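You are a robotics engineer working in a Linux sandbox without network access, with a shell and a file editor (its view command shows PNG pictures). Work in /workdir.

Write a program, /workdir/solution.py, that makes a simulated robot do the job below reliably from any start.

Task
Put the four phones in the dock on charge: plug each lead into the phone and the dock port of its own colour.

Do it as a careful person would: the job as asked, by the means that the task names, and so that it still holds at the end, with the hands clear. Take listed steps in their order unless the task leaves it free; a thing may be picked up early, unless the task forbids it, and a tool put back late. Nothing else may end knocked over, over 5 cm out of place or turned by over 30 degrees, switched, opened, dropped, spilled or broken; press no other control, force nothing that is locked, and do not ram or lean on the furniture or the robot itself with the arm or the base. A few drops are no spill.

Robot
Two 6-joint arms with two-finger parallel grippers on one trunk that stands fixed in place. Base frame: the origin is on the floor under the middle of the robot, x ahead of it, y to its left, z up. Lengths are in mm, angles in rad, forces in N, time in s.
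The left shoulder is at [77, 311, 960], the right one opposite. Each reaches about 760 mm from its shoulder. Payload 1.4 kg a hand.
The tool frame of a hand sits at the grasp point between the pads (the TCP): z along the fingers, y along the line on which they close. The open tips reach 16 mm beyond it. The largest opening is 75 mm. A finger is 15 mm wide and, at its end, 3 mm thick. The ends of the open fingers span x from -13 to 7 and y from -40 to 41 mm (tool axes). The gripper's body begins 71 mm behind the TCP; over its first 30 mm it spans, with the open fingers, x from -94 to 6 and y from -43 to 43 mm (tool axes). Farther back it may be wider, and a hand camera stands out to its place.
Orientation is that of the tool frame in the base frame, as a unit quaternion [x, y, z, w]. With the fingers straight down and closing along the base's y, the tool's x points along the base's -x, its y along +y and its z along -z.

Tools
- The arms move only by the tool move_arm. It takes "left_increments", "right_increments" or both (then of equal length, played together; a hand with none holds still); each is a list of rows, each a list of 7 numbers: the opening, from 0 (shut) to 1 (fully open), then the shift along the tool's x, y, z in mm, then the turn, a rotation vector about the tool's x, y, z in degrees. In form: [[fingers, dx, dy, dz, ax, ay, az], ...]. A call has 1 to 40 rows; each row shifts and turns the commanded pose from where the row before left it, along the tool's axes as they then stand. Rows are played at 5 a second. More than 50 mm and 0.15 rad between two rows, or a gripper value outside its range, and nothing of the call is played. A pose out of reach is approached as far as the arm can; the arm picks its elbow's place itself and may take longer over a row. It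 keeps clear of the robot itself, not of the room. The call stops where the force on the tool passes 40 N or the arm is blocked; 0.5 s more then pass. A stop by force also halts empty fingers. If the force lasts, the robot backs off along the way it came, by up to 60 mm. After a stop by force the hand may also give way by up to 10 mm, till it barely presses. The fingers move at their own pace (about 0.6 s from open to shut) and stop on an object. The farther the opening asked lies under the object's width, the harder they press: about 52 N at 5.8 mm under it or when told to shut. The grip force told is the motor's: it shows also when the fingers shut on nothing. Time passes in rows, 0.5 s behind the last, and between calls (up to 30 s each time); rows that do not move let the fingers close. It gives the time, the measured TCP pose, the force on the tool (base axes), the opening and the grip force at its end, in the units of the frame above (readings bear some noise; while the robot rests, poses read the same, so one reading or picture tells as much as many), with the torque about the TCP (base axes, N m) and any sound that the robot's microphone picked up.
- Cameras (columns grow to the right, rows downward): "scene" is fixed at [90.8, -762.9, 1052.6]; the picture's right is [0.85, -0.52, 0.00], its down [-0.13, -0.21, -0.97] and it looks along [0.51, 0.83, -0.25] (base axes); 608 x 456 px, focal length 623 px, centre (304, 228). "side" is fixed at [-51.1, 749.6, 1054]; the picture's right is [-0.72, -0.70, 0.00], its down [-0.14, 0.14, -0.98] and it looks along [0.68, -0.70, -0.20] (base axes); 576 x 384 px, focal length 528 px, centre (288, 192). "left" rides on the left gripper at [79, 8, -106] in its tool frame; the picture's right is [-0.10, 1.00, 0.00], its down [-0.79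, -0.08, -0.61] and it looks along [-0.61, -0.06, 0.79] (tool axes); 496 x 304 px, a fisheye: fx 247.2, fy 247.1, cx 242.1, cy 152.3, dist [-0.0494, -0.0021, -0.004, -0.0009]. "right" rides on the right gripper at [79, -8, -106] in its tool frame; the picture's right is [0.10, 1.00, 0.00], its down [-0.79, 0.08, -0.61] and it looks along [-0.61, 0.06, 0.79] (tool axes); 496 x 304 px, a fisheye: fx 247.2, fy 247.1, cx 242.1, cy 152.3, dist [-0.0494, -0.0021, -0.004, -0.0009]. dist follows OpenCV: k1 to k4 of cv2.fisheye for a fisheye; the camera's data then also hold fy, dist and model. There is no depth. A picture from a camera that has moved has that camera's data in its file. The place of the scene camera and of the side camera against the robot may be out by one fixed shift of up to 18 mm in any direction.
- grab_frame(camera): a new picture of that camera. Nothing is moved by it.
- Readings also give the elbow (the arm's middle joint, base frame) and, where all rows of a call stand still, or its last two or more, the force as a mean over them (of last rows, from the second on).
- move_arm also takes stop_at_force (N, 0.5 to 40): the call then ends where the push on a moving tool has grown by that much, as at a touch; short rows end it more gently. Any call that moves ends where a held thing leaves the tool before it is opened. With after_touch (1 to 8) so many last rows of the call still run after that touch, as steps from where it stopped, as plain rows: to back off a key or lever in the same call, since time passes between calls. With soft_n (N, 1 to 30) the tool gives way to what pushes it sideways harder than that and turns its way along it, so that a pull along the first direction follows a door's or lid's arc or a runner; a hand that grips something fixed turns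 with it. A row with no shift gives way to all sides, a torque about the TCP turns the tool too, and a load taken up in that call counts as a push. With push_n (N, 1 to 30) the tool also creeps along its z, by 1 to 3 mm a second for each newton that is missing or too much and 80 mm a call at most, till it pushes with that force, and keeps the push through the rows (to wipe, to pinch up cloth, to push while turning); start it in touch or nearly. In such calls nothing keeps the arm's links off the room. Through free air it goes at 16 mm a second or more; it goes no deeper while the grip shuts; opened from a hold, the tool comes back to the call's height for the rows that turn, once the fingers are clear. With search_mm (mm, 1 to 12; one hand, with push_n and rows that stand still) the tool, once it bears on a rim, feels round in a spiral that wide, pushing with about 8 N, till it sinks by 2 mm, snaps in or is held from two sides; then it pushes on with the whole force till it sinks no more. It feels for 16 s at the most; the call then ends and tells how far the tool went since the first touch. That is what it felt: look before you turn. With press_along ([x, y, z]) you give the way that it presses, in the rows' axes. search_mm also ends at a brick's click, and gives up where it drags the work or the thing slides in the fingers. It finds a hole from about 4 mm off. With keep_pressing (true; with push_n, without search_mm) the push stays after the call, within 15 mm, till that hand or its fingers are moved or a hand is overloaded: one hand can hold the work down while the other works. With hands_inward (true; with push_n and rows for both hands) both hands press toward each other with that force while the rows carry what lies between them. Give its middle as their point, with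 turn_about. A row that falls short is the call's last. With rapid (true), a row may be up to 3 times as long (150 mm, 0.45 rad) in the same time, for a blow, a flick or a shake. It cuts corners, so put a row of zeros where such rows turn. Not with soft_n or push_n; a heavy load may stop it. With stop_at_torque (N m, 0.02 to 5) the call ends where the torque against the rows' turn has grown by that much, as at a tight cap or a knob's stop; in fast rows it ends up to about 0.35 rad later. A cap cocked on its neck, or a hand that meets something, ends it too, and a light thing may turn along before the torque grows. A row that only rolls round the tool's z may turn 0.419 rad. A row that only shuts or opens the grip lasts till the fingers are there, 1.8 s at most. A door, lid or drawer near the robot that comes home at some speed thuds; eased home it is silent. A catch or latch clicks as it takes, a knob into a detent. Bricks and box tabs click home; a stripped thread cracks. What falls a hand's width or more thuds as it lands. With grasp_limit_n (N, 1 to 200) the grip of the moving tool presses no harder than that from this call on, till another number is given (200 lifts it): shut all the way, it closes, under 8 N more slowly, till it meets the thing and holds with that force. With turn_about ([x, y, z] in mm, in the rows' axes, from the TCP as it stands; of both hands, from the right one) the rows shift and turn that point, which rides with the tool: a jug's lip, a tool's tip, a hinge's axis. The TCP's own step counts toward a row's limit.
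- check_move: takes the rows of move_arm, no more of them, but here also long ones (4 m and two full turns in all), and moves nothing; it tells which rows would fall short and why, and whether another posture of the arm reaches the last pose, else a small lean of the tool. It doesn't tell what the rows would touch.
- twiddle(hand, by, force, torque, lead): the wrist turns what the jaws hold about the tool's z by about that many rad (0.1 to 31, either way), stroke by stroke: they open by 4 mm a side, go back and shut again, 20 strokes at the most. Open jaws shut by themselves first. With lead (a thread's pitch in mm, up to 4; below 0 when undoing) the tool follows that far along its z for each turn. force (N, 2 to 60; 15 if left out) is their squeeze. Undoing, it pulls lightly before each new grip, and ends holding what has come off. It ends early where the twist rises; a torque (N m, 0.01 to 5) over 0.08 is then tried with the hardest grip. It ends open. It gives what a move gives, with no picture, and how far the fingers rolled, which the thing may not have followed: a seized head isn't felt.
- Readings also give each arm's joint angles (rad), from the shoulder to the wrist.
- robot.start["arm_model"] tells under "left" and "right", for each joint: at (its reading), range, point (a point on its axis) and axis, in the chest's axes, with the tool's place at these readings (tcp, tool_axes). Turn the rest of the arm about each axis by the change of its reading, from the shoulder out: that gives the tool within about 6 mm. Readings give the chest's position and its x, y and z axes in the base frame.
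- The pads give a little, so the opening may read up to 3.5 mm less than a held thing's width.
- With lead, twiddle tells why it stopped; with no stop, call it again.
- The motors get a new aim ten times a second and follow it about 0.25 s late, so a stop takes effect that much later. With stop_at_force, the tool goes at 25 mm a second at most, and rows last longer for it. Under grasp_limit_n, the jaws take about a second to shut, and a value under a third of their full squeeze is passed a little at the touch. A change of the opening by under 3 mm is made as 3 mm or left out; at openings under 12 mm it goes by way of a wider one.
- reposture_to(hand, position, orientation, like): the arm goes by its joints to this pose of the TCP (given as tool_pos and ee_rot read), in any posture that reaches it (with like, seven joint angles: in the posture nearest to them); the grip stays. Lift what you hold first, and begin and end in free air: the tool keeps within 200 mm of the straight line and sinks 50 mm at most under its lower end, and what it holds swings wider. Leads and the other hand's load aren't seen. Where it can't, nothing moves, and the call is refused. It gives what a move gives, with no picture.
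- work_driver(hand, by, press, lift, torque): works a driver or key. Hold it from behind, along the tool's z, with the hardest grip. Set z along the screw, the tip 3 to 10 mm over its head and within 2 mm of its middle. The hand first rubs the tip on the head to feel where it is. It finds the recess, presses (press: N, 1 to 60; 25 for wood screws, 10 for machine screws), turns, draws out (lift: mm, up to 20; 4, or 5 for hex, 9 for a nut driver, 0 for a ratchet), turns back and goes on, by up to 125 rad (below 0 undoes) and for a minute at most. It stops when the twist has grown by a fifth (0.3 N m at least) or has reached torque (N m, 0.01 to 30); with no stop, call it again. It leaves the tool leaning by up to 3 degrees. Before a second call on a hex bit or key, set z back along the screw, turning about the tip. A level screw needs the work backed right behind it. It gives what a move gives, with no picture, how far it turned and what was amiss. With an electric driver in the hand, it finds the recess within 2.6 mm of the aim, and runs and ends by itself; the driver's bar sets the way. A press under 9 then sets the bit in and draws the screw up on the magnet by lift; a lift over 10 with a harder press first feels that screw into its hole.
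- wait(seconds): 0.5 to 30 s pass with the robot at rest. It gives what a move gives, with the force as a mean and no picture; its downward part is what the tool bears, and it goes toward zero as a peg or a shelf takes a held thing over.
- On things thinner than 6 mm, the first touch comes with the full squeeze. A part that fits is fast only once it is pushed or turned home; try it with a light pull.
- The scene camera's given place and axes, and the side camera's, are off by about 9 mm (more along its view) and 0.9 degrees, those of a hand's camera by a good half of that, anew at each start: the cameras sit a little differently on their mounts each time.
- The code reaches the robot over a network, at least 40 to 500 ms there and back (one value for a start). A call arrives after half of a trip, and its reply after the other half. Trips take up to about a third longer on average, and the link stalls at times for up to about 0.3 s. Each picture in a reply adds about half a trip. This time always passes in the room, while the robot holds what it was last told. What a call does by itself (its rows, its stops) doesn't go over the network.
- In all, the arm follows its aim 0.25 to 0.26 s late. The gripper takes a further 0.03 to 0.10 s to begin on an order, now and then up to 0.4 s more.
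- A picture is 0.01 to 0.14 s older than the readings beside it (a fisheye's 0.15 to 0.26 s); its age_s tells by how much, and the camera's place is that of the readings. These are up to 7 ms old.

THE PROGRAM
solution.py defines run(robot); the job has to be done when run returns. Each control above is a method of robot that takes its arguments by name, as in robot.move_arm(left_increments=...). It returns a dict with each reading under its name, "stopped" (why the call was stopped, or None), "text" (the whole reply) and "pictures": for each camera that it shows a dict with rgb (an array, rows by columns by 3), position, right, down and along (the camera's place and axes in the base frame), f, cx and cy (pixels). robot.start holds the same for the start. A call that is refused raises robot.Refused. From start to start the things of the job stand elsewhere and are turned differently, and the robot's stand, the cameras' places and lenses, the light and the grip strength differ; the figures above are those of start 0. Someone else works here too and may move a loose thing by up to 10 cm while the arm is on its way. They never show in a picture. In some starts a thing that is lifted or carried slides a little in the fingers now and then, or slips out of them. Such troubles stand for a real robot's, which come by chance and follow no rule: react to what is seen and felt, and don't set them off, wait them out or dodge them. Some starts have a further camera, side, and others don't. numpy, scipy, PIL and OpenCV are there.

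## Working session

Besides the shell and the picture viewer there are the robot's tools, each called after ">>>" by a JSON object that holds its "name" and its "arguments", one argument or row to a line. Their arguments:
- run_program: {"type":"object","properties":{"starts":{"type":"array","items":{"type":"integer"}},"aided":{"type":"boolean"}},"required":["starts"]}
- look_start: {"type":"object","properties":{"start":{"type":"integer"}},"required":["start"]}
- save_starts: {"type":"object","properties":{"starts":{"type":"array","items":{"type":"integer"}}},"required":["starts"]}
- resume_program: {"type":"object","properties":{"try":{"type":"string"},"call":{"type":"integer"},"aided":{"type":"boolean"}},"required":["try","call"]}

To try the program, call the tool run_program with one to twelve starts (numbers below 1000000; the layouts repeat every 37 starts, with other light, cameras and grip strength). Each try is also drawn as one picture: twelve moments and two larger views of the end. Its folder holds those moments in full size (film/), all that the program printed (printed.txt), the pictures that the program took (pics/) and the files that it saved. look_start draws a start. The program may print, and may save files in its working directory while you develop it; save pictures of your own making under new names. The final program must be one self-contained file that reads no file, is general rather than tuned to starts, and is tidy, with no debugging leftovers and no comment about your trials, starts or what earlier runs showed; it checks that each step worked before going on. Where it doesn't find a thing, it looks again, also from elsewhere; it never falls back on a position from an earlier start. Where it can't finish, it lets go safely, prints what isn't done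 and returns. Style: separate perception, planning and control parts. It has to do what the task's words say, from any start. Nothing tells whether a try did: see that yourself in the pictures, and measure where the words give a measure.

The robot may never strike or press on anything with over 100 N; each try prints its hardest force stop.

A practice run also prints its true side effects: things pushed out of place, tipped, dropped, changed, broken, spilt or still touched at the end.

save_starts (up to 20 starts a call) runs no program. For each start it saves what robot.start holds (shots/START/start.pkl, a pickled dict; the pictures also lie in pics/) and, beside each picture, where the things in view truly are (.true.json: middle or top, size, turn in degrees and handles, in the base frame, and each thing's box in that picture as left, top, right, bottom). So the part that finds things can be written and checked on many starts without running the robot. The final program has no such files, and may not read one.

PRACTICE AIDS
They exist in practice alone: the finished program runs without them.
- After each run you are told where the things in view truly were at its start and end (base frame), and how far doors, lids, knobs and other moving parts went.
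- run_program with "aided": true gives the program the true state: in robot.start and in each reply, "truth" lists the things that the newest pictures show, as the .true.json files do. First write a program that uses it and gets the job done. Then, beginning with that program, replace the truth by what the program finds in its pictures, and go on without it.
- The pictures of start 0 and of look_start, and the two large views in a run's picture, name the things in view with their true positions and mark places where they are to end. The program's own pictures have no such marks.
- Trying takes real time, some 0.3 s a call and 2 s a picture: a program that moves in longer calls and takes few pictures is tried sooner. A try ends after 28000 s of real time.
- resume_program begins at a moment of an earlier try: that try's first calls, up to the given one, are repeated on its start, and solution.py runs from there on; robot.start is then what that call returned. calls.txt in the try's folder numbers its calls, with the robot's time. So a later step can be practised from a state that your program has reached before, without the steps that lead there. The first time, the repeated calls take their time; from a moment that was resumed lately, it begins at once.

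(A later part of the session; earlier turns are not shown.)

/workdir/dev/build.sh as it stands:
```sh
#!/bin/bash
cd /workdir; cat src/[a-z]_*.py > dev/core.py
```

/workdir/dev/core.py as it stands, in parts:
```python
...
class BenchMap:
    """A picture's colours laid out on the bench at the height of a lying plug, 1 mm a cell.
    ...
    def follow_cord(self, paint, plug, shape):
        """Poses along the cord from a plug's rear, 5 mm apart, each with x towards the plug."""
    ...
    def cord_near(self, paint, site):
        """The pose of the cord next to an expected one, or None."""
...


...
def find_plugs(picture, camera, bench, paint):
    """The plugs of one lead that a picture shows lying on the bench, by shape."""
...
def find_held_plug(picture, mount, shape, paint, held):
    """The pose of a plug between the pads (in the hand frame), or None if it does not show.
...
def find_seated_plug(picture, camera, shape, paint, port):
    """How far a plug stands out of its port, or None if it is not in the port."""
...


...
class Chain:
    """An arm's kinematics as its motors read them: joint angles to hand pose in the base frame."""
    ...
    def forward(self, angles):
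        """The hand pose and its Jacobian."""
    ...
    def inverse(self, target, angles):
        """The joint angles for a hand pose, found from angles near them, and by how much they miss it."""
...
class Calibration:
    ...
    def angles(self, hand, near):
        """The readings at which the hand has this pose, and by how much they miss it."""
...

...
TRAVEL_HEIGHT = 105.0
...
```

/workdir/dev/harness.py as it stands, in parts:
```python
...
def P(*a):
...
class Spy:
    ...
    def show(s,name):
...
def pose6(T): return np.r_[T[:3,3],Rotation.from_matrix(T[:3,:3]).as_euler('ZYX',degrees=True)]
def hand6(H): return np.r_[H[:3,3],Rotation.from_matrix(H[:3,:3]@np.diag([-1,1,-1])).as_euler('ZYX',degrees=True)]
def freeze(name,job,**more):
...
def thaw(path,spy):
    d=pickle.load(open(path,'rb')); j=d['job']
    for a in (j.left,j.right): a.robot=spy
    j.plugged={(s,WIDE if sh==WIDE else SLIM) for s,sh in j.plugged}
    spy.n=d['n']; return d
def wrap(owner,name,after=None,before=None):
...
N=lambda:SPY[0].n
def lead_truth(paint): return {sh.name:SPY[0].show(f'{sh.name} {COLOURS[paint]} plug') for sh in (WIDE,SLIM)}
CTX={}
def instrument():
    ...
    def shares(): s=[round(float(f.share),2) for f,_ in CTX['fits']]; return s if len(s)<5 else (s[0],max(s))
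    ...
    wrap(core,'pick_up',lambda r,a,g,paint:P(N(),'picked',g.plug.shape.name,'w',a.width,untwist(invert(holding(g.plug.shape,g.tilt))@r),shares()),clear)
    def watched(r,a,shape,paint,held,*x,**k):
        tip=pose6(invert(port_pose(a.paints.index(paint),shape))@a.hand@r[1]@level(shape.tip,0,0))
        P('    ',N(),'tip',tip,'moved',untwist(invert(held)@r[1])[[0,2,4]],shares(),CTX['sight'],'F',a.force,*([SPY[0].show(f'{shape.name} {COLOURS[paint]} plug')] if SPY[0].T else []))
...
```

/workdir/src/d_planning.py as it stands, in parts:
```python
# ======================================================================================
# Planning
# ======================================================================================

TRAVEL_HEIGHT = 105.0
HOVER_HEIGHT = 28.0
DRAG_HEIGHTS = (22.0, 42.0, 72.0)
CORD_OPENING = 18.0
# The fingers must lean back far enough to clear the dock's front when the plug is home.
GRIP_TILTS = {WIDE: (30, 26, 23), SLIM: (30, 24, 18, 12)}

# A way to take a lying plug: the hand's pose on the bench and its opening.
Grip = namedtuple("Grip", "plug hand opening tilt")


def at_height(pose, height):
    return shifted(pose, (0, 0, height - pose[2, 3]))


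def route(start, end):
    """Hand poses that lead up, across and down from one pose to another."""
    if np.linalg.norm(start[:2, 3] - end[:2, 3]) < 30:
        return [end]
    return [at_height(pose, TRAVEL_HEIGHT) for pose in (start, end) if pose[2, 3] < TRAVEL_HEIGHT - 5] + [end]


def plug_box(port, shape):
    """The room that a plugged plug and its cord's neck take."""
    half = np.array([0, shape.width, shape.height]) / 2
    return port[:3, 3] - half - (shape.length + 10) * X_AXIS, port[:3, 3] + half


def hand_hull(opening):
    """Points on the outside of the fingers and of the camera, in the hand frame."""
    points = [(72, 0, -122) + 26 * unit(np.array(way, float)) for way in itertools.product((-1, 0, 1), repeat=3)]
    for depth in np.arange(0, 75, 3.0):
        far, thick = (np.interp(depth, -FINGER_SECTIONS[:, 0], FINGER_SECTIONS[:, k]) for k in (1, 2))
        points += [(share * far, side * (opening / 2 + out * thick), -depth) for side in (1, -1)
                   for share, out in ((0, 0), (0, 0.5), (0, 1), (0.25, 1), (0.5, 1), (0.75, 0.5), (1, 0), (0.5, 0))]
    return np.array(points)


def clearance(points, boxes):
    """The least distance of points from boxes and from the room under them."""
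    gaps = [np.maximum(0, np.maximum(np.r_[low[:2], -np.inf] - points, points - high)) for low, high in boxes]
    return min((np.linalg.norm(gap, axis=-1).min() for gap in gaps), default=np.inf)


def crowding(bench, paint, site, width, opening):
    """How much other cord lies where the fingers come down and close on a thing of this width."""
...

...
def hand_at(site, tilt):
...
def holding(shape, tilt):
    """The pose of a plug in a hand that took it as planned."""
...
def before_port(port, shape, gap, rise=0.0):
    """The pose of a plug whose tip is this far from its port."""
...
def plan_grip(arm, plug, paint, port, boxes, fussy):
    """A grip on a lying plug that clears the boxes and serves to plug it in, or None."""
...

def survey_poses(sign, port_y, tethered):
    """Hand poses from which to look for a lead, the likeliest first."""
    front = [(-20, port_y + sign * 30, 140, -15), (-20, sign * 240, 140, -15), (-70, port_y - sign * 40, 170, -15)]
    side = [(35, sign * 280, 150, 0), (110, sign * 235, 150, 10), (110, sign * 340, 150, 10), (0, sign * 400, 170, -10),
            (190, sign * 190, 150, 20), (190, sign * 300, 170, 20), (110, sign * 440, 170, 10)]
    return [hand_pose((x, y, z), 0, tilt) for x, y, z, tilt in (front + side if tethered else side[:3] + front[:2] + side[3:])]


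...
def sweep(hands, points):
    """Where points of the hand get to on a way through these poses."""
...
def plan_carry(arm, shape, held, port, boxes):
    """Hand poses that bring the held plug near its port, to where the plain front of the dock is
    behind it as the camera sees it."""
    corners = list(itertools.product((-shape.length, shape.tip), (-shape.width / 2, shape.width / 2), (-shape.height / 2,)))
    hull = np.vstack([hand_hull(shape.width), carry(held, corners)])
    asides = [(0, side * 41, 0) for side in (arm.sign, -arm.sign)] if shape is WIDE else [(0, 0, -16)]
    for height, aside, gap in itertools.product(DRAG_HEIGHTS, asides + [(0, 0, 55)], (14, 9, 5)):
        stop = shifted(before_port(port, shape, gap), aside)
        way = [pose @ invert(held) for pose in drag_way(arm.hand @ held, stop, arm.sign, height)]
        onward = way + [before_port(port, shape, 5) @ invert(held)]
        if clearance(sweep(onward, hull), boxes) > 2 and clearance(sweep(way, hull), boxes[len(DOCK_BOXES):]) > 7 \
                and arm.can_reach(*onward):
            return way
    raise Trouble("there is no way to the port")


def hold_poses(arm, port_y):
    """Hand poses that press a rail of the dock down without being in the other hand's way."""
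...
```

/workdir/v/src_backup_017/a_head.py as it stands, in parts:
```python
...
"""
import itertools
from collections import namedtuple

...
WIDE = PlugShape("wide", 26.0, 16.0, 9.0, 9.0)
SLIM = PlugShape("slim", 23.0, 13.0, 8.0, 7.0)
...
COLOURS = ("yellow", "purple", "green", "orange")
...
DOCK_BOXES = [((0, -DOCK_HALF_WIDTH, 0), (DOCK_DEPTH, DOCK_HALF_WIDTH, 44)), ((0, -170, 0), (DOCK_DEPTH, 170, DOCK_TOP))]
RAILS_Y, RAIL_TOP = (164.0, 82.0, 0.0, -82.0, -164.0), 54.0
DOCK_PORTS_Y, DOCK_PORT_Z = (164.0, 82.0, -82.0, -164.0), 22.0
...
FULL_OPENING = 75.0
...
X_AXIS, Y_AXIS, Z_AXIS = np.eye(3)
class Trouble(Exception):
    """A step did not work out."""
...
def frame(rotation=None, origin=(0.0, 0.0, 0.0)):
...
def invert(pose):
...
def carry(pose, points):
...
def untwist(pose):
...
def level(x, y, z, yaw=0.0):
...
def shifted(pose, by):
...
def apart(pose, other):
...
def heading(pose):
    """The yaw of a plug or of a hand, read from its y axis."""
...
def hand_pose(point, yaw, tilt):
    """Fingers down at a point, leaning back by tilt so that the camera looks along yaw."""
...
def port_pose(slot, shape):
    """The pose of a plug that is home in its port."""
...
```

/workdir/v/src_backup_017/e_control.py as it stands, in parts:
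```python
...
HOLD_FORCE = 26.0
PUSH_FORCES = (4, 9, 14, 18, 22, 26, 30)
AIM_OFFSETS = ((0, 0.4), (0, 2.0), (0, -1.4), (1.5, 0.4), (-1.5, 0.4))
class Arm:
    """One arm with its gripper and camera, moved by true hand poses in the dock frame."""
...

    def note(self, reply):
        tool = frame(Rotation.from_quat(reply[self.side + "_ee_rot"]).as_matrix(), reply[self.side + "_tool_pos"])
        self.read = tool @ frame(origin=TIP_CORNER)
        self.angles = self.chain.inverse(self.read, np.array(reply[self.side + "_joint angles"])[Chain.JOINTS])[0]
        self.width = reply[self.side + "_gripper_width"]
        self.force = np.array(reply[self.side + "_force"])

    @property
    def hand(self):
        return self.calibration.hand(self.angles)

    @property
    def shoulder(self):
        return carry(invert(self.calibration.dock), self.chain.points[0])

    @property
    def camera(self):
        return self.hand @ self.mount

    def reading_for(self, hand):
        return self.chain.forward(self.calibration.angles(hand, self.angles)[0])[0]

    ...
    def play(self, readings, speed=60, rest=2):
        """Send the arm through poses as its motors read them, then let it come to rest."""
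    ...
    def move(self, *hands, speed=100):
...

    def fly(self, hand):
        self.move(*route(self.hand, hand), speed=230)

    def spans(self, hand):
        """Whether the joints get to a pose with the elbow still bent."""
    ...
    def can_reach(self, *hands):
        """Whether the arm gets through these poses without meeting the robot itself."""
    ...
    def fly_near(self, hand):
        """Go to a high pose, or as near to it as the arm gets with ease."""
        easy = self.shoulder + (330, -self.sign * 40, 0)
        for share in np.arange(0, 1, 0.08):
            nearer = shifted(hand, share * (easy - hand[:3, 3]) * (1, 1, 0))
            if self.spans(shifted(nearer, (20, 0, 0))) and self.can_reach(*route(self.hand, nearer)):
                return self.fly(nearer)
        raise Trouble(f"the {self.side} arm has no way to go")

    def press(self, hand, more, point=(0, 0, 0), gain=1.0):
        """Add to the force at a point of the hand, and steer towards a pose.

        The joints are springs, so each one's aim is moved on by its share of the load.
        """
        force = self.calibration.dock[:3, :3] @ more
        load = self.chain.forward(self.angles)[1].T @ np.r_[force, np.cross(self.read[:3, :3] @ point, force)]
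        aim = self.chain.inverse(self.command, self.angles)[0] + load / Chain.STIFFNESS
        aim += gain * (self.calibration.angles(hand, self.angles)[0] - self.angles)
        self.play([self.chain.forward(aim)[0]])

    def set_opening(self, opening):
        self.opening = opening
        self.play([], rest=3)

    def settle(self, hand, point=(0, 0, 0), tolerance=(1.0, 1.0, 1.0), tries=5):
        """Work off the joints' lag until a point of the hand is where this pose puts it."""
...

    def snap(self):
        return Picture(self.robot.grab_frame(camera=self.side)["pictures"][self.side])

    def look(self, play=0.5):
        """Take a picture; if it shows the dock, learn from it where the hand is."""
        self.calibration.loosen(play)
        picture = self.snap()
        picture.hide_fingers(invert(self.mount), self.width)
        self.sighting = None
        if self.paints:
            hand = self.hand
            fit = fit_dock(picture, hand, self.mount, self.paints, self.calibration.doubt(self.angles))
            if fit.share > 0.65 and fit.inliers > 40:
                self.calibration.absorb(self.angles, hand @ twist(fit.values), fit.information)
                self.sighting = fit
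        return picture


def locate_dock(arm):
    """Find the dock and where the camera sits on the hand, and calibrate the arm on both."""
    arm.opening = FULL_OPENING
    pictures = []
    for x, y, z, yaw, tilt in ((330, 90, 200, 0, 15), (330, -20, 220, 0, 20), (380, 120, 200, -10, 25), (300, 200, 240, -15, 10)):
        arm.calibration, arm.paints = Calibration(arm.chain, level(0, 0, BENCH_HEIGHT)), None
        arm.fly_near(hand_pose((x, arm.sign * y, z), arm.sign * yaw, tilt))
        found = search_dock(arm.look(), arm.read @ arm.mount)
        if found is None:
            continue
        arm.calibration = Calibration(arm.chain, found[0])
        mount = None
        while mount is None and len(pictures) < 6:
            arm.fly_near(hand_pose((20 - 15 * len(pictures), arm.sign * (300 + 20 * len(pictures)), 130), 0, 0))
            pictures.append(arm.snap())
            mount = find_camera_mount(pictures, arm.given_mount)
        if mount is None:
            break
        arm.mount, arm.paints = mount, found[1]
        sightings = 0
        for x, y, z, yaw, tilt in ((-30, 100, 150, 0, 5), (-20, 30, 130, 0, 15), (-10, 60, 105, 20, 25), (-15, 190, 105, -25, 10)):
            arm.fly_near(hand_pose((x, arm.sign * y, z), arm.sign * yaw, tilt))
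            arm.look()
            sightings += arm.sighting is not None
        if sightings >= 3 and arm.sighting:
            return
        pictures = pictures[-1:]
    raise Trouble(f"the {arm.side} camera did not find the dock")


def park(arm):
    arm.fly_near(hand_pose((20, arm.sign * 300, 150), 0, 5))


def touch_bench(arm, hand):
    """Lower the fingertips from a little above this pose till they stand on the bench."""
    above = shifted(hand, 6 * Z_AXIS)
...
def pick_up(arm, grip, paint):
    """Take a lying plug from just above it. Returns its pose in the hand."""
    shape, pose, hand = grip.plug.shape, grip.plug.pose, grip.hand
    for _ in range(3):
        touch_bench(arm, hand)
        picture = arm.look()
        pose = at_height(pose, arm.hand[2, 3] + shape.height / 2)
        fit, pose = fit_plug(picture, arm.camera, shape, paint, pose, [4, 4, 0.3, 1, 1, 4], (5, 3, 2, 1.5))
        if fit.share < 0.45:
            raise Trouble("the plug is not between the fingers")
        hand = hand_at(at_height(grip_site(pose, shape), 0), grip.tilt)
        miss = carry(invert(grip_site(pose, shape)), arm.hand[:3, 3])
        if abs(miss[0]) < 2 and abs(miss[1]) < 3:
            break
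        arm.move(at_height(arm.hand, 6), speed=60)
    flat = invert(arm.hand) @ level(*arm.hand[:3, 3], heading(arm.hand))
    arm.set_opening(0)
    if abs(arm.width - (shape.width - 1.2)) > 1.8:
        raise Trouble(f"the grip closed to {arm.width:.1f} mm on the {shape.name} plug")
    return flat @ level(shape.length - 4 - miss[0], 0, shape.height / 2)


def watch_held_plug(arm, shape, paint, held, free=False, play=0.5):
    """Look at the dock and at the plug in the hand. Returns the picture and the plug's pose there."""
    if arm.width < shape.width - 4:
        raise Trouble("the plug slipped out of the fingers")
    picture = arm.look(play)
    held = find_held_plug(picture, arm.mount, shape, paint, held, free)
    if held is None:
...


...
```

```bash
cd /workdir; python - <<'EOF'
p='src/d_planning.py'; s=open(p).read()
s=s.replace('''    corners = list(itertools.product((-shape.length, shape.tip), (-shape.width / 2, shape.width / 2), (-shape.height / 2,)))
    hull = np.vstack([hand_hull(shape.width), carry(held, corners)])
''','''    hull = loaded_hull(shape, held, shape.width)
''')
s=s.replace('''def clearance(points, boxes):''','''def loaded_hull(shape, held, opening):
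    """Points on the outside of the hand and of the plug in it."""
    corners = [(x, side * shape.width / 2, -shape.height / 2) for x in (-shape.length, 0, shape.tip) for side in (1, -1)]
    return np.vstack([hand_hull(opening), carry(held, corners)])


def clearance(points, boxes):''')
s=s.replace('''def survey_poses(''','''def plan_pull(arm, plug, paint, boxes):
    """Where to pinch the cord of a plug that lies too far off and how far to draw it, or None."""
    for site in plug.bench.follow_cord(paint, plug.pose, plug.shape)[3:]:
        hand = hand_at(site, CORD_TILT)
        if abs(heading(site)) > 60 or not arm.spans(shifted(hand, 12 * X_AXIS)):
            continue
        if clearance(carry(hand, hand_hull(CORD_OPENING)), boxes) < 4 or crowding(plug.bench, paint, site, 4, CORD_OPENING) > 0.03:
            continue
        for length in np.arange(np.clip(plug.pose[0, 3] - 110, 50, 140), 39, -20):
            way = [shifted(hand, (-share * length, 0, CORD_HEIGHT)) for share in (0, 1)]
            if clearance(sweep(way, hand_hull(CORD_OPENING)), boxes) > 4 and arm.can_reach(*route(arm.hand, hand), *way):
                return site, length
    return None


def free_spot(arm, hull, boxes):
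    """The nearest pose with the fingertips on the bench that keeps the hull off the boxes."""
    hand = arm.hand
    for x, y in sorted(itertools.product((0, -10, -25), arm.sign * np.arange(-40, 241, 10)), key=np.linalg.norm):
        over = shifted(hand, (x, y, 0))
        if clearance(carry(at_height(over, 0), hull), boxes) > 3 and arm.can_reach(over, at_height(over, 0)):
            return at_height(over, 0)
    return at_height(hand, 0)


def port_views(sign, port_y):
    """Hand poses from which the camera looks steeply down on a plugged plug."""
    return [hand_pose((x, port_y + sign * y, z), 0, tilt) for x, y, z, tilt in ((-10, 0, 115, -15), (-10, 30, 115, -5), (-20, -20, 130, -15))]


def survey_poses(''')
s=s.replace("CORD_OPENING = 18.0\n","CORD_OPENING, CORD_TILT, CORD_HEIGHT = 18.0, 30.0, 10.0\n")
open(p,'w').write(s)

p='src/a_head.py'; s=open(p).read()
s=s.replace("import itertools\n","import copy\nimport itertools\n")
open(p,'w').write(s)

p='src/e_control.py'; s=open(p).read()
s=s.replace("PUSH_FORCES = (4, 9, 14, 18, 22, 26, 30)","PUSH_FORCES = (4, 9, 13, 16, 19, 22, 25, 28, 31)")
s=s.replace('''        self.force = np.array(reply[self.side + "_force"])
''','''        self.force = np.array(reply[self.side + "_force"])
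        self.heard_snap = "snap" in reply["text"]
''')
s=s.replace('''    @property
    def shoulder''','''    @property
    def lag(self):
        """By how much the joints trail their aims."""
        return self.chain.inverse(self.command, self.angles)[0] - self.angles

    @property
    def shoulder''')
a=s.index("    def press("); b=s.index("    def set_opening")
s=s[:a]+'''    def press(self, hand, force, lag, point=(0, 0, 0)):
        """Bear with a force at a point of the hand, which is to have this pose under it.

        The joints are springs: each is aimed on by its unloaded lag and by its share of the load.
        """
        force = self.calibration.dock[:3, :3] @ force
        load = self.chain.forward(self.angles)[1].T @ np.r_[force, np.cross(self.read[:3, :3] @ point, force)]
        aim = self.calibration.angles(hand, self.angles)[0] + lag + load / Chain.STIFFNESS
        self.play([self.chain.forward(aim)[0]])

'''+s[b:]
s=s.replace("def snap(self)","def photograph(self)").replace("self.snap()","self.photograph()").replace("arm.snap()","arm.photograph()")
s=s.replace('''    shape, pose, hand = grip.plug.shape, grip.plug.pose, grip.hand
''','''    shape, pose = grip.plug.shape, grip.plug.pose
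    hand = level(*carry(pose, -2.5 * X_AXIS) - pose[:3, 3]) @ grip.hand
''')
a=s.index("def watch_held_plug")
s=s[:a]+'''def put_down(arm, spot):
    """Set down what the fingers hold and lift them clear of it."""
    arm.move(at_height(spot, max(6, arm.hand[2, 3])))
    try:
        touch_bench(arm, spot)
    finally:
        arm.set_opening(arm.width + 10)
        arm.move(at_height(arm.hand, HOVER_HEIGHT))


def pull_cord(arm, site, length, paint, boxes):
    """Pinch a cord and draw it along the bench towards the robot."""
    arm.opening = CORD_OPENING
    arm.fly(hand_at(at_height(site, HOVER_HEIGHT), CORD_TILT))
    site = BenchMap(arm.look(), arm.camera, boxes, site[:3, 3], 50).cord_near(paint, site)
    if site is None:
        raise Trouble("the cord is not where it was")
    hand = hand_at(site, CORD_TILT)
    touch_bench(arm, hand)
    arm.set_opening(0)
    caught = arm.width > 0.7
    if caught:
        arm.move(at_height(hand, CORD_HEIGHT), shifted(hand, (-length, 0, CORD_HEIGHT)))
    put_down(arm, at_height(arm.hand, 0))
    if not caught:
        raise Trouble("the fingers missed the cord")


def check_hold(arm, shape):
    if arm.width < shape.width - 4:
        raise Trouble("the plug slipped out of the fingers")


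def sight_dock(arm, play=0.5):
    picture = arm.look(play)
    if arm.sighting is None:
        raise Trouble("the dock is not where it was")
    return picture


def examine_plug(arm, shape, paint, held):
    """The pose that a plug has in the hand now, after it was taken as held."""
    check_hold(arm, shape)
    now = find_held_plug(sight_dock(arm), arm.mount, shape, paint, held)
    if now is None:
        raise Trouble("the plug does not show between the fingers")
    if np.linalg.norm(untwist(invert(held) @ now)[3:]) > 10:
        raise Trouble("the plug has tipped in the fingers")
    return now


def hold_dock(arm, port_y):
    """Press the dock down with shut fingers, so that it stays put while a plug is pushed in."""
    hand = next((pose for pose in hold_poses(arm, port_y) if arm.can_reach(*route(arm.hand, pose))), None)
    if hand is None:
        raise Trouble("the other hand cannot reach the dock to hold it")
    arm.opening = 0
    above = shifted(hand, 16 * Z_AXIS)
    arm.fly(above)
    sight_dock(arm)
    arm.settle(above, tolerance=(3, 1, 3))
    lag = arm.lag
    for share in (0, 0.5, 1):
        arm.press(at_height(hand, min(RAIL_TOP, arm.hand[2, 3])), -share * HOLD_FORCE * Z_AXIS, lag)
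    if arm.force[2] < HOLD_FORCE / 3:
        raise Trouble("the holding hand does not bear on the dock")


def line_up(arm, shape, held, aim):
    """Bring the tip of the held plug just before a place on the dock's front."""
    goal = before_port(aim, shape, 2.0) @ invert(held)
    arm.move(shifted(goal, -3 * X_AXIS), speed=60)
    for _ in range(6):
        arm.settle(goal, carry(held, shape.tip * X_AXIS), (1.0, 0.4, 0.4), tries=3)
        check_hold(arm, shape)
        sight_dock(arm)
        miss = untwist(invert(aim) @ arm.hand @ held @ level(shape.tip + 2.0, 0, 0))
        if np.all(np.abs(miss) < (1.5, 0.6, 0.7, 1.5, 1.5, 1.5)):
            break


def push_in(arm, shape, held, aim):
    """Push a plug along its port with growing force till it is home, then take the force off."""
    tip = carry(held, shape.tip * X_AXIS)

    def tip_depth():
        return carry(invert(aim) @ arm.hand, tip)[0]

    unloaded, lag, calibration = arm.command, arm.lag, copy.deepcopy(arm.calibration)
    start = depth = tip_depth()
    home = False
    for force in PUSH_FORCES:
        ahead = np.clip(depth + 1, 0, shape.tip)
        arm.press(aim @ level(ahead - shape.tip, 0, 0) @ invert(held), force * X_AXIS, lag, tip)
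        if arm.heard_snap:
            home, depth = True, shape.tip
            break
        arm.look(1.5)
        depth = tip_depth()
        if arm.sighting is None or (force >= 13 and depth < 1.5):
            break
    arm.calibration = calibration
    advance = depth - start if home else 0.0
    arm.play([shifted(unloaded, calibration.dock[:3, :3] @ X_AXIS * advance)], speed=40)
    return home


def insert(arm, shape, paint, held, port):
    """Plug the held plug in, trying again a little aside where it meets the rim."""
    plain_view = arm.hand
    for y, z in AIM_OFFSETS:
        aim = shifted(port, (0, y, z))
        now = examine_plug(arm, shape, paint, held)
        line_up(arm, shape, now, aim)
        if push_in(arm, shape, now, aim):
            return
        arm.move(before_port(aim, shape, 5) @ invert(now), plain_view, speed=60)
    raise Trouble("the plug would not go in")


def grasp_in_port(arm, shape, pose):
    """Take hold of a plug that stands part way in its port. Returns its pose in the hand."""
    held = holding(shape, GRIP_TILTS[shape][-1])
    hand = pose @ invert(held)
    arm.opening = shape.width + 8
    for height in (HOVER_HEIGHT, 14):
        arm.fly(shifted(hand, height * Z_AXIS))
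        sight_dock(arm)
    arm.move(hand, speed=60)
    arm.settle(hand)
    arm.set_opening(0)
    check_hold(arm, shape)
    return held


'''
open(p,'w').write(s)

open('src/f_job.py','w').write('''# ======================================================================================
# The job
# ======================================================================================

SLOT_ORDER = (1, 0, 2, 3)
ROUNDS, TRIES_A_ROUND = 3, 5
HOME_TOLERANCE = 2.0


class Job:
    """Each arm plugs in the leads on its side while the other holds the dock."""

    def __init__(self, robot):
        self.left, self.right = Arm(robot, "left"), Arm(robot, "right")
        self.plugged = set()
        self.occupied = set()

    def arms_for(self, slot):
        return (self.left, self.right) if DOCK_PORTS_Y[slot] > 0 else (self.right, self.left)

    def loose(self, slot):
        return [shape for shape in (WIDE, SLIM) if (slot, shape) not in self.plugged]

    def boxes(self, but=None):
        """The dock and the plugs that may be in it."""
        return DOCK_BOXES + [plug_box(port_pose(*key), key[1]) for key in self.occupied - {but}]

    def get_ready(self):
        self.right.fly_near(hand_pose((330, -400, 230), 0, 10))
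        self.find_dock()

    def find_dock(self):
        for arm in (self.left, self.right):
            locate_dock(arm)
            park(arm)

    def look_for_lead(self, arm, slot, known, middle, radius):
        """Bring what is known of a lead's lying plugs up to date from a new picture."""
        picture = arm.look()
        bench = BenchMap(picture, arm.camera, self.boxes(), middle, radius)
        seen = find_plugs(picture, arm.camera, bench, arm.paints[slot])
        for shape, plug in list(known.items()):
            if any(apart(plug.pose, other.pose) < 12 for other in seen.values()) or apart(plug.pose, frame(origin=middle)) < 1:
                del known[shape]
        known.update(seen)

    def best_grip(self, arm, slot, known, fussy):
        for shape in self.loose(slot):
            if shape in known:
                grip = plan_grip(arm, known[shape], arm.paints[slot], port_pose(slot, shape), self.boxes(), fussy)
                if grip:
                    return grip
        return None

    def approach_plug(self, arm, slot, fussy):
        """Find a loose plug of a lead and hover over it. Returns the grip, or None, and the plugs seen."""
        loose, known = set(self.loose(slot)), {}
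        for pose in survey_poses(arm.sign, DOCK_PORTS_Y[slot], len(loose) == 1):
            arm.opening = FULL_OPENING
            arm.fly_near(pose)
            self.look_for_lead(arm, slot, known, arm.camera[:3, 3] + 100 * X_AXIS, 220)
            for _ in range(4):
                grip = self.best_grip(arm, slot, known, fussy)
                if grip is None:
                    break
                if apart(arm.hand, shifted(grip.hand, HOVER_HEIGHT * Z_AXIS)) < 12 and arm.opening < grip.opening + 1:
                    return grip, known
                arm.opening = grip.opening
                arm.fly(shifted(grip.hand, HOVER_HEIGHT * Z_AXIS))
                self.look_for_lead(arm, slot, known, grip.plug.pose[:3, 3], 70)
            if loose <= set(known):
                break
        return None, known

    def draw_nearer(self, arm, slot, known):
        """Draw a lead that lies out of reach nearer by its cord. Returns whether there was a way to."""
        for shape in self.loose(slot):
            if shape in known and known[shape].pose[0, 3] > 0 and len(self.loose(slot)) == 2:
                pull = plan_pull(arm, known[shape], arm.paints[slot], self.boxes())
                if pull:
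                    pull_cord(arm, *pull, arm.paints[slot], self.boxes())
                    return True
        return False

    def let_go_in_port(self, slot, shape):
        arm, helper = self.arms_for(slot)
        self.occupied.add((slot, shape))
        arm.set_opening(shape.width + 8)
        park(helper)
        arm.move(shifted(arm.hand, HOVER_HEIGHT * Z_AXIS), speed=60)

    def plug_in(self, slot, shape, held):
        arm, helper = self.arms_for(slot)
        port, boxes = port_pose(slot, shape), self.boxes(but=(slot, shape))
        try:
            arm.move(*plan_carry(arm, shape, held, port, boxes))
            check_hold(arm, shape)
            hold_dock(helper, port[1, 3])
            insert(arm, shape, arm.paints[slot], held, port)
        except Trouble:
            put_down(arm, free_spot(arm, loaded_hull(shape, held, shape.width + 10), boxes))
            raise
        self.let_go_in_port(slot, shape)

    def push_home(self, slot, shape, out):
        """Push a plug home that stands out of its port by this much."""
        arm, helper = self.arms_for(slot)
        port = port_pose(slot, shape)
        hold_dock(helper, port[1, 3])
        try:
            push_in(arm, shape, grasp_in_port(arm, shape, shifted(port, -out * X_AXIS)), port)
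        finally:
            self.let_go_in_port(slot, shape)

    def stand_out(self, slot, shape):
        """Look how far a plug stands out of its port; None if it is not in the port."""
        arm, port = self.arms_for(slot)[0], port_pose(slot, shape)
        outs = []
        for pose in port_views(arm.sign, port[1, 3]):
            arm.fly_near(pose)
            arm.set_opening(FULL_OPENING)
            out = find_seated_plug(sight_dock(arm), arm.camera, shape, arm.paints[slot], port)
            outs += [] if out is None else [out]
            if outs and min(outs) < HOME_TOLERANCE:
                break
        return min(outs, default=None)

    def verify(self, slot, shape):
        """See whether a plug is home, and push it home if it stands out."""
        self.plugged.discard((slot, shape))
        out = self.stand_out(slot, shape)
        if out is not None and out >= HOME_TOLERANCE:
            self.push_home(slot, shape, out)
            out = self.stand_out(slot, shape)
        if out is not None and out < HOME_TOLERANCE:
            self.plugged.add((slot, shape))

    def recover(self):
        """Bring both hands clear, and find the dock anew if it has moved."""
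        for arm in (self.left, self.right):
            park(arm)
        self.left.fly_near(hand_pose((-30, 100, 150), 0, 5))
        self.left.set_opening(FULL_OPENING)
        dock = self.left.calibration.dock
        self.left.look(2.0)
        park(self.left)
        if self.left.sighting is None or apart(dock, self.left.calibration.dock) > 5:
            self.find_dock()

    def connect(self, slot, fussy):
        """Plug in both ends of a lead, as far as that can be done now."""
        arm, helper = self.arms_for(slot)
        park(helper)
        for _ in range(TRIES_A_ROUND):
            if not self.loose(slot):
                return
            try:
                grip, known = self.approach_plug(arm, slot, fussy)
                if grip:
                    self.plug_in(slot, grip.plug.shape, pick_up(arm, grip, arm.paints[slot]))
                    self.verify(slot, grip.plug.shape)
                elif not self.draw_nearer(arm, slot, known):
                    return
            except Trouble as trouble:
                print(f"The {COLOURS[arm.paints[slot]]} lead: {trouble}.")
                self.recover()

    def work(self):
        self.get_ready()
        for round_number in range(ROUNDS):
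            for slot in SLOT_ORDER:
                if self.loose(slot):
                    self.connect(slot, fussy=round_number < ROUNDS - 1)
            for slot in SLOT_ORDER:
                park(self.arms_for(slot)[1])
                for shape in (WIDE, SLIM):
                    if (slot, shape) in self.occupied:
                        self.verify(slot, shape)
            if len(self.plugged) == 8:
                return

    def finish(self):
        """Take the hands clear and tell what is left undone."""
        for arm in (self.left, self.right):
            park(arm)
        for slot in range(4):
            for shape in self.loose(slot):
                print(f"Not done: the {shape.name} plug of the {COLOURS[self.left.paints[slot]]} lead is not in its port.")


def run(robot):
    job = Job(robot)
    try:
        job.work()
    except Trouble as trouble:
        print(f"Giving up: {trouble}.")
    job.finish()
''')

p='src/e_control.py'; s=open(p).read()
s=s.replace('''def park(arm):
    arm.fly_near(hand_pose((20, arm.sign * 300, 150), 0, 5))
''','''def park(arm):
    """Lift the hand straight up and take it aside."""
    aside = hand_pose((20, arm.sign * 300, 150), 0, 5)
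    if apart(arm.hand, aside) > 20:
        arm.fly_near(aside)
''')
open(p,'w').write(s)

p='dev/harness.py'; s=open(p).read()
a=s.index("    def watched("); 
s=s[:a]+'''    def tipinfo(a,shape,held,aim): return pose6(invert(aim)@a.hand@held@level(shape.tip,0,0))
    def tr(a,shape,aim):
        slot=int(np.argmin([abs(port_pose(k,shape)[1,3]-aim[1,3]) for k in range(4)]))
        return [SPY[0].show(f'{shape.name} {COLOURS[a.paints[slot]]} plug')] if SPY[0].T else []
    wrap(core,'find_held_plug',lambda r,p,m,shape,paint,held:P('  ',N(),'in hand',None if r is None else untwist(invert(held)@r)[[0,2,4]],*([SPY[0].show(f'{shape.name} {COLOURS[paint]} plug')] if SPY[0].T else [])))
    wrap(core,'plan_carry',lambda r,a,shape,held,*x:P('  ',N(),'carry',[pose6(h@held)[:3].round(0) for h in r]))
    wrap(core,'hold_dock',lambda r,a,y:P(N(),'hold',hand6(a.hand),a.force))
    wrap(core,'line_up',lambda r,a,shape,held,aim:P('  ',N(),'lined up',tipinfo(a,shape,held,aim),CTX['sight'],a.force,*tr(a,shape,aim)))
    def prepush(a,shape,held,aim): CTX['push']=(shape,held,aim)
    def pushed(r,a,shape,held,aim): CTX['push']=None; P('  ',N(),'pushed',r,a.force,*tr(a,shape,aim))
    wrap(core,'push_in',pushed,prepush)
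    def looked(r,a,*x,**k):
        if CTX.get('push'):
            shape,held,aim=CTX['push']; P('      ',N(),'tip',tipinfo(a,shape,held,aim),'F',a.force,*tr(a,shape,aim))
    wrap(Arm,'look',looked)
    for n in ('insert','examine_plug','grasp_in_port','check_hold','sight_dock'): wrap(core,n)
    wrap(core,'put_down',lambda r,a,spot:P(N(),'put down',hand6(spot)))
    wrap(core,'plan_pull',lambda r,*a:P(N(),'plan pull',r and (pose6(r[0])[:4],r[1])))
    wrap(core,'pull_cord',lambda r,a,site,l,paint,b:P(N(),'pulled',*([lead_truth(paint)] if SPY[0].T else [])))
    wrap(core,'find_seated_plug',lambda r,p,c,shape,paint,port:P(N(),'seated',shape.name,COLOURS[paint],r and round(r,1),shares(),*([lead_truth(paint)] if SPY[0].T else [])),clear)
    wrap(Job,'approach_plug'); wrap(Job,'get_ready'); wrap(Job,'recover',None,lambda j:(P('-- recover'),CTX.update(push=None)))
    wrap(Job,'connect',None,lambda j,slot,*a,**k:(P('== connect',slot,'t',round(time.time()-SPY[0].t0)),freeze('job%03d'%N(),j)))
    wrap(Job,'finish',lambda r,j:P('FINISHED',len(j.plugged),'calls',N(),'clock',SPY[0].last['clock']))
'''
s=s.replace("""    j.plugged={(s,WIDE if sh==WIDE else SLIM) for s,sh in j.plugged}
""","""    j.plugged,j.occupied=({(s,WIDE if sh==WIDE else SLIM) for s,sh in S} for S in (j.plugged,j.occupied))
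""")
open(p,'w').write(s)
EOF
bash dev/build.sh; cd dev; python -c "
import harness; harness.instrument()"; python -m pyflakes core.py 2>/dev/null
```

```text
(no output)
```

```bash
cd /workdir; python - <<'EOF'
p='src/e_control.py'; s=open(p).read()
s=s.replace('''    def fly(self, hand):
        self.move(*route(self.hand, hand), speed=230)
''','''    def fly(self, hand, opening):
        """Go up, across and down to a pose; the fingers open wide only well above the things."""
        if opening > self.opening + 10 and self.hand[2, 3] < TRAVEL_HEIGHT - 10:
            self.move(at_height(self.hand, TRAVEL_HEIGHT), speed=230)
        self.opening = opening
        self.move(*route(self.hand, hand), speed=230)
''')
s=s.replace("return self.fly(nearer)","return self.fly(nearer, FULL_OPENING)")
s=s.replace('"""Go to a high pose, or as near to it as the arm gets with ease."""','"""Go with open fingers to a high pose, or as near to it as the arm gets with ease."""')
s=s.replace('''    arm.opening = FULL_OPENING
    pictures = []''','''    pictures = []''')
s=s.replace('''    arm.opening = CORD_OPENING
    arm.fly(hand_at(at_height(site, HOVER_HEIGHT), CORD_TILT))''','''    arm.fly(hand_at(at_height(site, HOVER_HEIGHT), CORD_TILT), CORD_OPENING)''')
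s=s.replace('''    arm.opening = 0
    above = shifted(hand, 16 * Z_AXIS)
    arm.fly(above)''','''    above = shifted(hand, 16 * Z_AXIS)
    arm.fly(above, 0)''')
s=s.replace('''    arm.opening = shape.width + 8
    for height in (HOVER_HEIGHT, 14):
        arm.fly(shifted(hand, height * Z_AXIS))''','''    for height in (60, 14):
        arm.fly(shifted(hand, height * Z_AXIS), shape.width + 8)''')
open(p,'w').write(s)
p='src/f_job.py'; s=open(p).read()
s=s.replace('''            arm.opening = FULL_OPENING
''','')
s=s.replace('''                arm.opening = grip.opening
                arm.fly(shifted(grip.hand, HOVER_HEIGHT * Z_AXIS))''','''                arm.fly(shifted(grip.hand, HOVER_HEIGHT * Z_AXIS), grip.opening)''')
s=s.replace('''            arm.set_opening(FULL_OPENING)
''','').replace('''        self.left.set_opening(FULL_OPENING)
''','')
open(p,'w').write(s)
EOF
bash dev/build.sh; grep -n "\.fly(" dev/core.py
```

```text
929:                return self.fly(nearer, FULL_OPENING)
1058:    arm.fly(hand_at(at_height(site, HOVER_HEIGHT), CORD_TILT), CORD_OPENING)
1102:    arm.fly(above, 0)
1169:        arm.fly(shifted(hand, height * Z_AXIS), shape.width + 8)
1244:                arm.fly(shifted(grip.hand, HOVER_HEIGHT * Z_AXIS), grip.opening)
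```

>>> {"name": "run_program", "arguments": {
  "starts": [10,1,3],
  "aided": true
}}

```text
start 10: the program ran to its end; ended at 1154 s after 891 calls; force stops 2, the hardest at 46 N; side effects: none; picture: runs/018_start10/film.png
truly, at the start (base frame, mm): yellow lead middle [439.0, 392.0, 722.0]; wide yellow plug middle [527.0, 392.0, 724.0], turned -104.0 degrees; slim yellow plug middle [517.0, 351.0, 724.0], turned -104.0 degrees; purple lead middle [445.0, 279.0, 722.0]; wide purple plug middle [531.0, 293.0, 724.0], turned -94.0 degrees; slim purple plug middle [529.0, 251.0, 724.0], turned -94.0 degrees; green lead middle [424.0, -238.0, 722.0]; wide green plug middle [509.0, -215.0, 724.0], turned -88.0 degrees; slim green plug middle [511.0, -257.0, 724.0], turned -88.0 degrees; orange lead middle [457.0, -323.0, 722.0]; wide orange plug middle [542.0, -300.0, 724.0], turned -89.0 degrees; slim orange plug middle [543.0, -342.0, 724.0], turned -89.0 degrees; orange phone middle [501.0, -126.0, 771.0], turned -88.0 degrees; green phone middle [498.0, -44.0, 771.0], turned -88.0 degrees; purple phone middle [496.0, 38.0, 771.0], turned -88.0 degrees; charging dock middle [500.0, -3.0, 748.0], turned -88.0 degrees
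truly, at the end (base frame, mm): yellow lead middle [322.0, 120.0, 748.0]; wide yellow plug middle [386.0, 77.0, 733.0], turned -140.0 degrees; slim yellow plug middle [403.0, 118.0, 770.0], turned -88.0 degrees; purple lead middle [348.0, 21.0, 755.0]; wide purple plug middle [412.0, 76.0, 742.0], turned -85.0 degrees; slim purple plug middle [414.0, 37.0, 770.0], turned -89.0 degrees; green lead middle [337.0, -67.0, 744.0]; wide green plug middle [418.0, -88.0, 742.0], turned -89.0 degrees; slim green plug middle [417.0, -47.0, 771.0], turned -87.0 degrees; orange lead middle [324.0, -131.0, 723.0]; wide orange plug middle [387.0, -184.0, 724.0], turned -147.0 degrees; slim orange plug middle [404.0, -127.0, 725.0], turned -84.0 degrees; yellow phone middle [486.0, 121.0, 771.0], turned -88.0 degrees; orange phone middle [500.0, -127.0, 771.0], turned -88.0 degrees; curing lamp key middle [645.0, 290.0, 784.0], slid to -0.0 (shut 0.0, open 2.0); ultraviolet curing lamp middle [645.0, 330.0, 752.0], turned -90.0 degrees
truly, parts that move: curing lamp key slides from 0 (shut) to 2 (open) mm: -0 at the start, -0 to -0 on the way, -0 at the end
The yellow lead: the dock is not where it was.
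The yellow lead: the dock is not where it was.
The yellow lead: the left arm was held up.
The yellow lead: the left arm was held up.
The orange lead: the dock is not where it was.
The orange lead: the dock is not where it was.
The orange lead: the dock is not where it was.
The orange lead: the dock is not where it was.
The orange lead: the dock is not where it was.
Giving up: the dock is not where it was.
Not done: the wide plug of the yellow lead is not in its port.
Not done: the wide plug of the purple lead is not in its port.
Not done: the wide plug of the orange lead is not in its port.
Not done: the slim plug of the orange lead is not in its port.

start 1: the program ran to its end; ended at 2417 s after 1680 calls; force stops 2, the hardest at 40 N; side effects: none; picture: runs/018_start1/film.png
truly, at the start (base frame, mm): yellow lead middle [418.0, 466.0, 722.0]; wide yellow plug middle [506.0, 459.0, 724.0], turned -109.0 degrees; slim yellow plug middle [493.0, 419.0, 724.0], turned -109.0 degrees; purple lead middle [523.0, 345.0, 722.0]; wide purple plug middle [611.0, 342.0, 724.0], turned -106.0 degrees; slim purple plug middle [600.0, 301.0, 724.0], turned -106.0 degrees; green lead middle [495.0, -143.0, 722.0]; wide green plug middle [581.0, -158.0, 724.0], turned -114.0 degrees; slim green plug middle [565.0, -197.0, 724.0], turned -114.0 degrees; orange lead middle [439.0, -253.0, 722.0]; wide orange plug middle [520.0, -287.0, 724.0], turned -127.0 degrees; slim orange plug middle [495.0, -321.0, 724.0], turned -127.0 degrees; yellow phone middle [536.0, 197.0, 771.0], turned -87.0 degrees; purple phone middle [540.0, 115.0, 771.0], turned -87.0 degrees; green phone middle [543.0, 33.0, 771.0], turned -87.0 degrees; charging dock middle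 [545.0, 74.0, 749.0], turned -87.0 degrees
truly, at the end (base frame, mm): yellow lead middle [358.0, 218.0, 729.0]; wide yellow plug middle [453.0, 236.0, 741.0], turned -87.0 degrees; slim yellow plug middle [424.0, 205.0, 728.0], turned -114.0 degrees; purple lead middle [364.0, 133.0, 731.0]; wide purple plug middle [456.0, 154.0, 741.0], turned -88.0 degrees; slim purple plug middle [431.0, 125.0, 728.0], turned -111.0 degrees; green lead middle [441.0, -83.0, 724.0]; wide green plug middle [452.0, -34.0, 734.0], turned -87.0 degrees; slim green plug middle [447.0, -202.0, 724.0], turned 177.0 degrees; orange lead middle [373.0, -63.0, 723.0]; wide orange plug middle [427.0, -125.0, 724.0], turned -146.0 degrees; slim orange plug middle [456.0, -56.0, 729.0], turned -81.0 degrees; orange phone middle [545.0, -48.0, 771.0], turned -88.0 degrees; yellow phone middle [536.0, 197.0, 771.0], turned -88.0 degrees; ultraviolet curing lamp middle [695.0, 380.0, 752.0], turned -90.0 degrees; microfibre cloth middle [696.0, -277.0, 723.0], its own corners [[765.0, -344.0, 723.0], [761.0, -214.0, 725.0], [631.0, -213.0, 723.0], [635.0, -342.0, 723.0]], 100% lying open
truly, parts that move: curing lamp key slides from 0 (shut) to 2 (open) mm: -0 at the start, -0 to -0 on the way, -0 at the end
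The purple lead: the dock is not where it was.
The purple lead: the plug is not between the fingers.
The yellow lead: the dock is not where it was.
The green lead: the right arm was held up.
The green lead: the plug is not between the fingers.
The green lead: the plug is not between the fingers.
The green lead: the plug is not between the fingers.
The green lead: the plug is not between the fingers.
The orange lead: the plug is not between the fingers.
The orange lead: the plug is not between the fingers.
The orange lead: the dock is not where it was.
The orange lead: the right arm was held up.
The green lead: the plug is not between the fingers.
The green lead: the plug is not between the fingers.
The green lead: the plug is not between the fingers.
The green lead: the plug is not between the fingers.
The green lead: the plug is not between the fingers.
The green lead: the plug is not between the fingers.
The green lead: the plug is not between the fingers.
The green lead: the plug is not between the fingers.
The green lead: the plug is not between the fingers.
The green lead: the plug is not between the fingers.
Not done: the slim plug of the yellow lead is not in its port.
Not done: the slim plug of the purple lead is not in its port.
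Not done: the wide plug of the green lead is not in its port.
Not done: the slim plug of the green lead is not in its port.
Not done: the wide plug of the orange lead is not in its port.
Not done: the slim plug of the orange lead is not in its port.

start 3: the program ran to its end; ended at 1263 s after 934 calls; force stops 9, the hardest at 50 N; side effects: none; picture: runs/018_start3/film.png
truly, at the start (base frame, mm): yellow lead middle [345.0, 436.0, 722.0]; wide yellow plug middle [424.0, 474.0, 724.0], turned -78.0 degrees; slim yellow plug middle [433.0, 433.0, 724.0], turned -78.0 degrees; purple lead middle [410.0, 351.0, 722.0]; wide purple plug middle [494.0, 377.0, 724.0], turned -86.0 degrees; slim purple plug middle [497.0, 336.0, 724.0], turned -86.0 degrees; green lead middle [414.0, -127.0, 722.0]; wide green plug middle [497.0, -98.0, 724.0], turned -85.0 degrees; slim green plug middle [502.0, -140.0, 724.0], turned -85.0 degrees; orange lead middle [282.0, -249.0, 722.0]; wide orange plug middle [346.0, -189.0, 724.0], turned -61.0 degrees; slim orange plug middle [367.0, -226.0, 724.0], turned -61.0 degrees; yellow phone middle [447.0, 245.0, 771.0], turned -93.0 degrees; orange phone middle [435.0, -1.0, 771.0], turned -93.0 degrees; purple phone middle [443.0, 163.0, 771.0], turned -93.0 degrees; green phone middle [439.0, 81.0, 771.0], turned -93.0 degrees
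truly, at the end (base frame, mm): yellow lead middle [270.0, 344.0, 723.0]; wide yellow plug middle [351.0, 330.0, 725.0], turned -92.0 degrees; slim yellow plug middle [335.0, 394.0, 724.0], turned -45.0 degrees; purple lead middle [304.0, 147.0, 754.0]; wide purple plug middle [369.0, 200.0, 742.0], turned -88.0 degrees; slim purple plug middle [368.0, 162.0, 770.0], turned -91.0 degrees; green lead middle [290.0, 100.0, 724.0]; wide green plug middle [329.0, 29.0, 724.0], turned -159.0 degrees; slim green plug middle [363.0, 71.0, 725.0], turned -95.0 degrees; orange lead middle [275.0, -241.0, 722.0]; wide orange plug middle [337.0, -185.0, 724.0], turned -66.0 degrees; slim orange plug middle [367.0, -225.0, 724.0], turned -68.0 degrees; orange phone middle [448.0, -3.0, 771.0], turned -90.0 degrees; yellow phone middle [451.0, 242.0, 771.0], turned -90.0 degrees; curing lamp key middle [595.0, 390.0, 784.0], slid to -0.0 (shut 0.0, open 2.0); ultraviolet curing lamp middle [595.0, 430.0, 752.0], turned -90.0 degrees
truly, parts that move: curing lamp key slides from 0 (shut) to 2 (open) mm: -0 at the start, -0 to -0 on the way, -0 at the end
The yellow lead: the left arm was held up.
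The yellow lead: the left arm was held up.
The yellow lead: the fingers missed the cord.
The yellow lead: the plug has tipped in the fingers.
The yellow lead: the left arm was held up.
The green lead: the right arm was held up.
The orange lead: the right arm was held up.
The orange lead: the right arm was held up.
The orange lead: the right arm was held up.
The orange lead: the right arm was held up.
The orange lead: the right arm was held up.
Giving up: the dock is not where it was.
Not done: the wide plug of the yellow lead is not in its port.
Not done: the slim plug of the yellow lead is not in its port.
Not done: the wide plug of the purple lead is not in its port.
Not done: the wide plug of the green lead is not in its port.
Not done: the slim plug of the green lead is not in its port.
Not done: the wide plug of the orange lead is not in its port.
Not done: the slim plug of the orange lead is not in its port.
```

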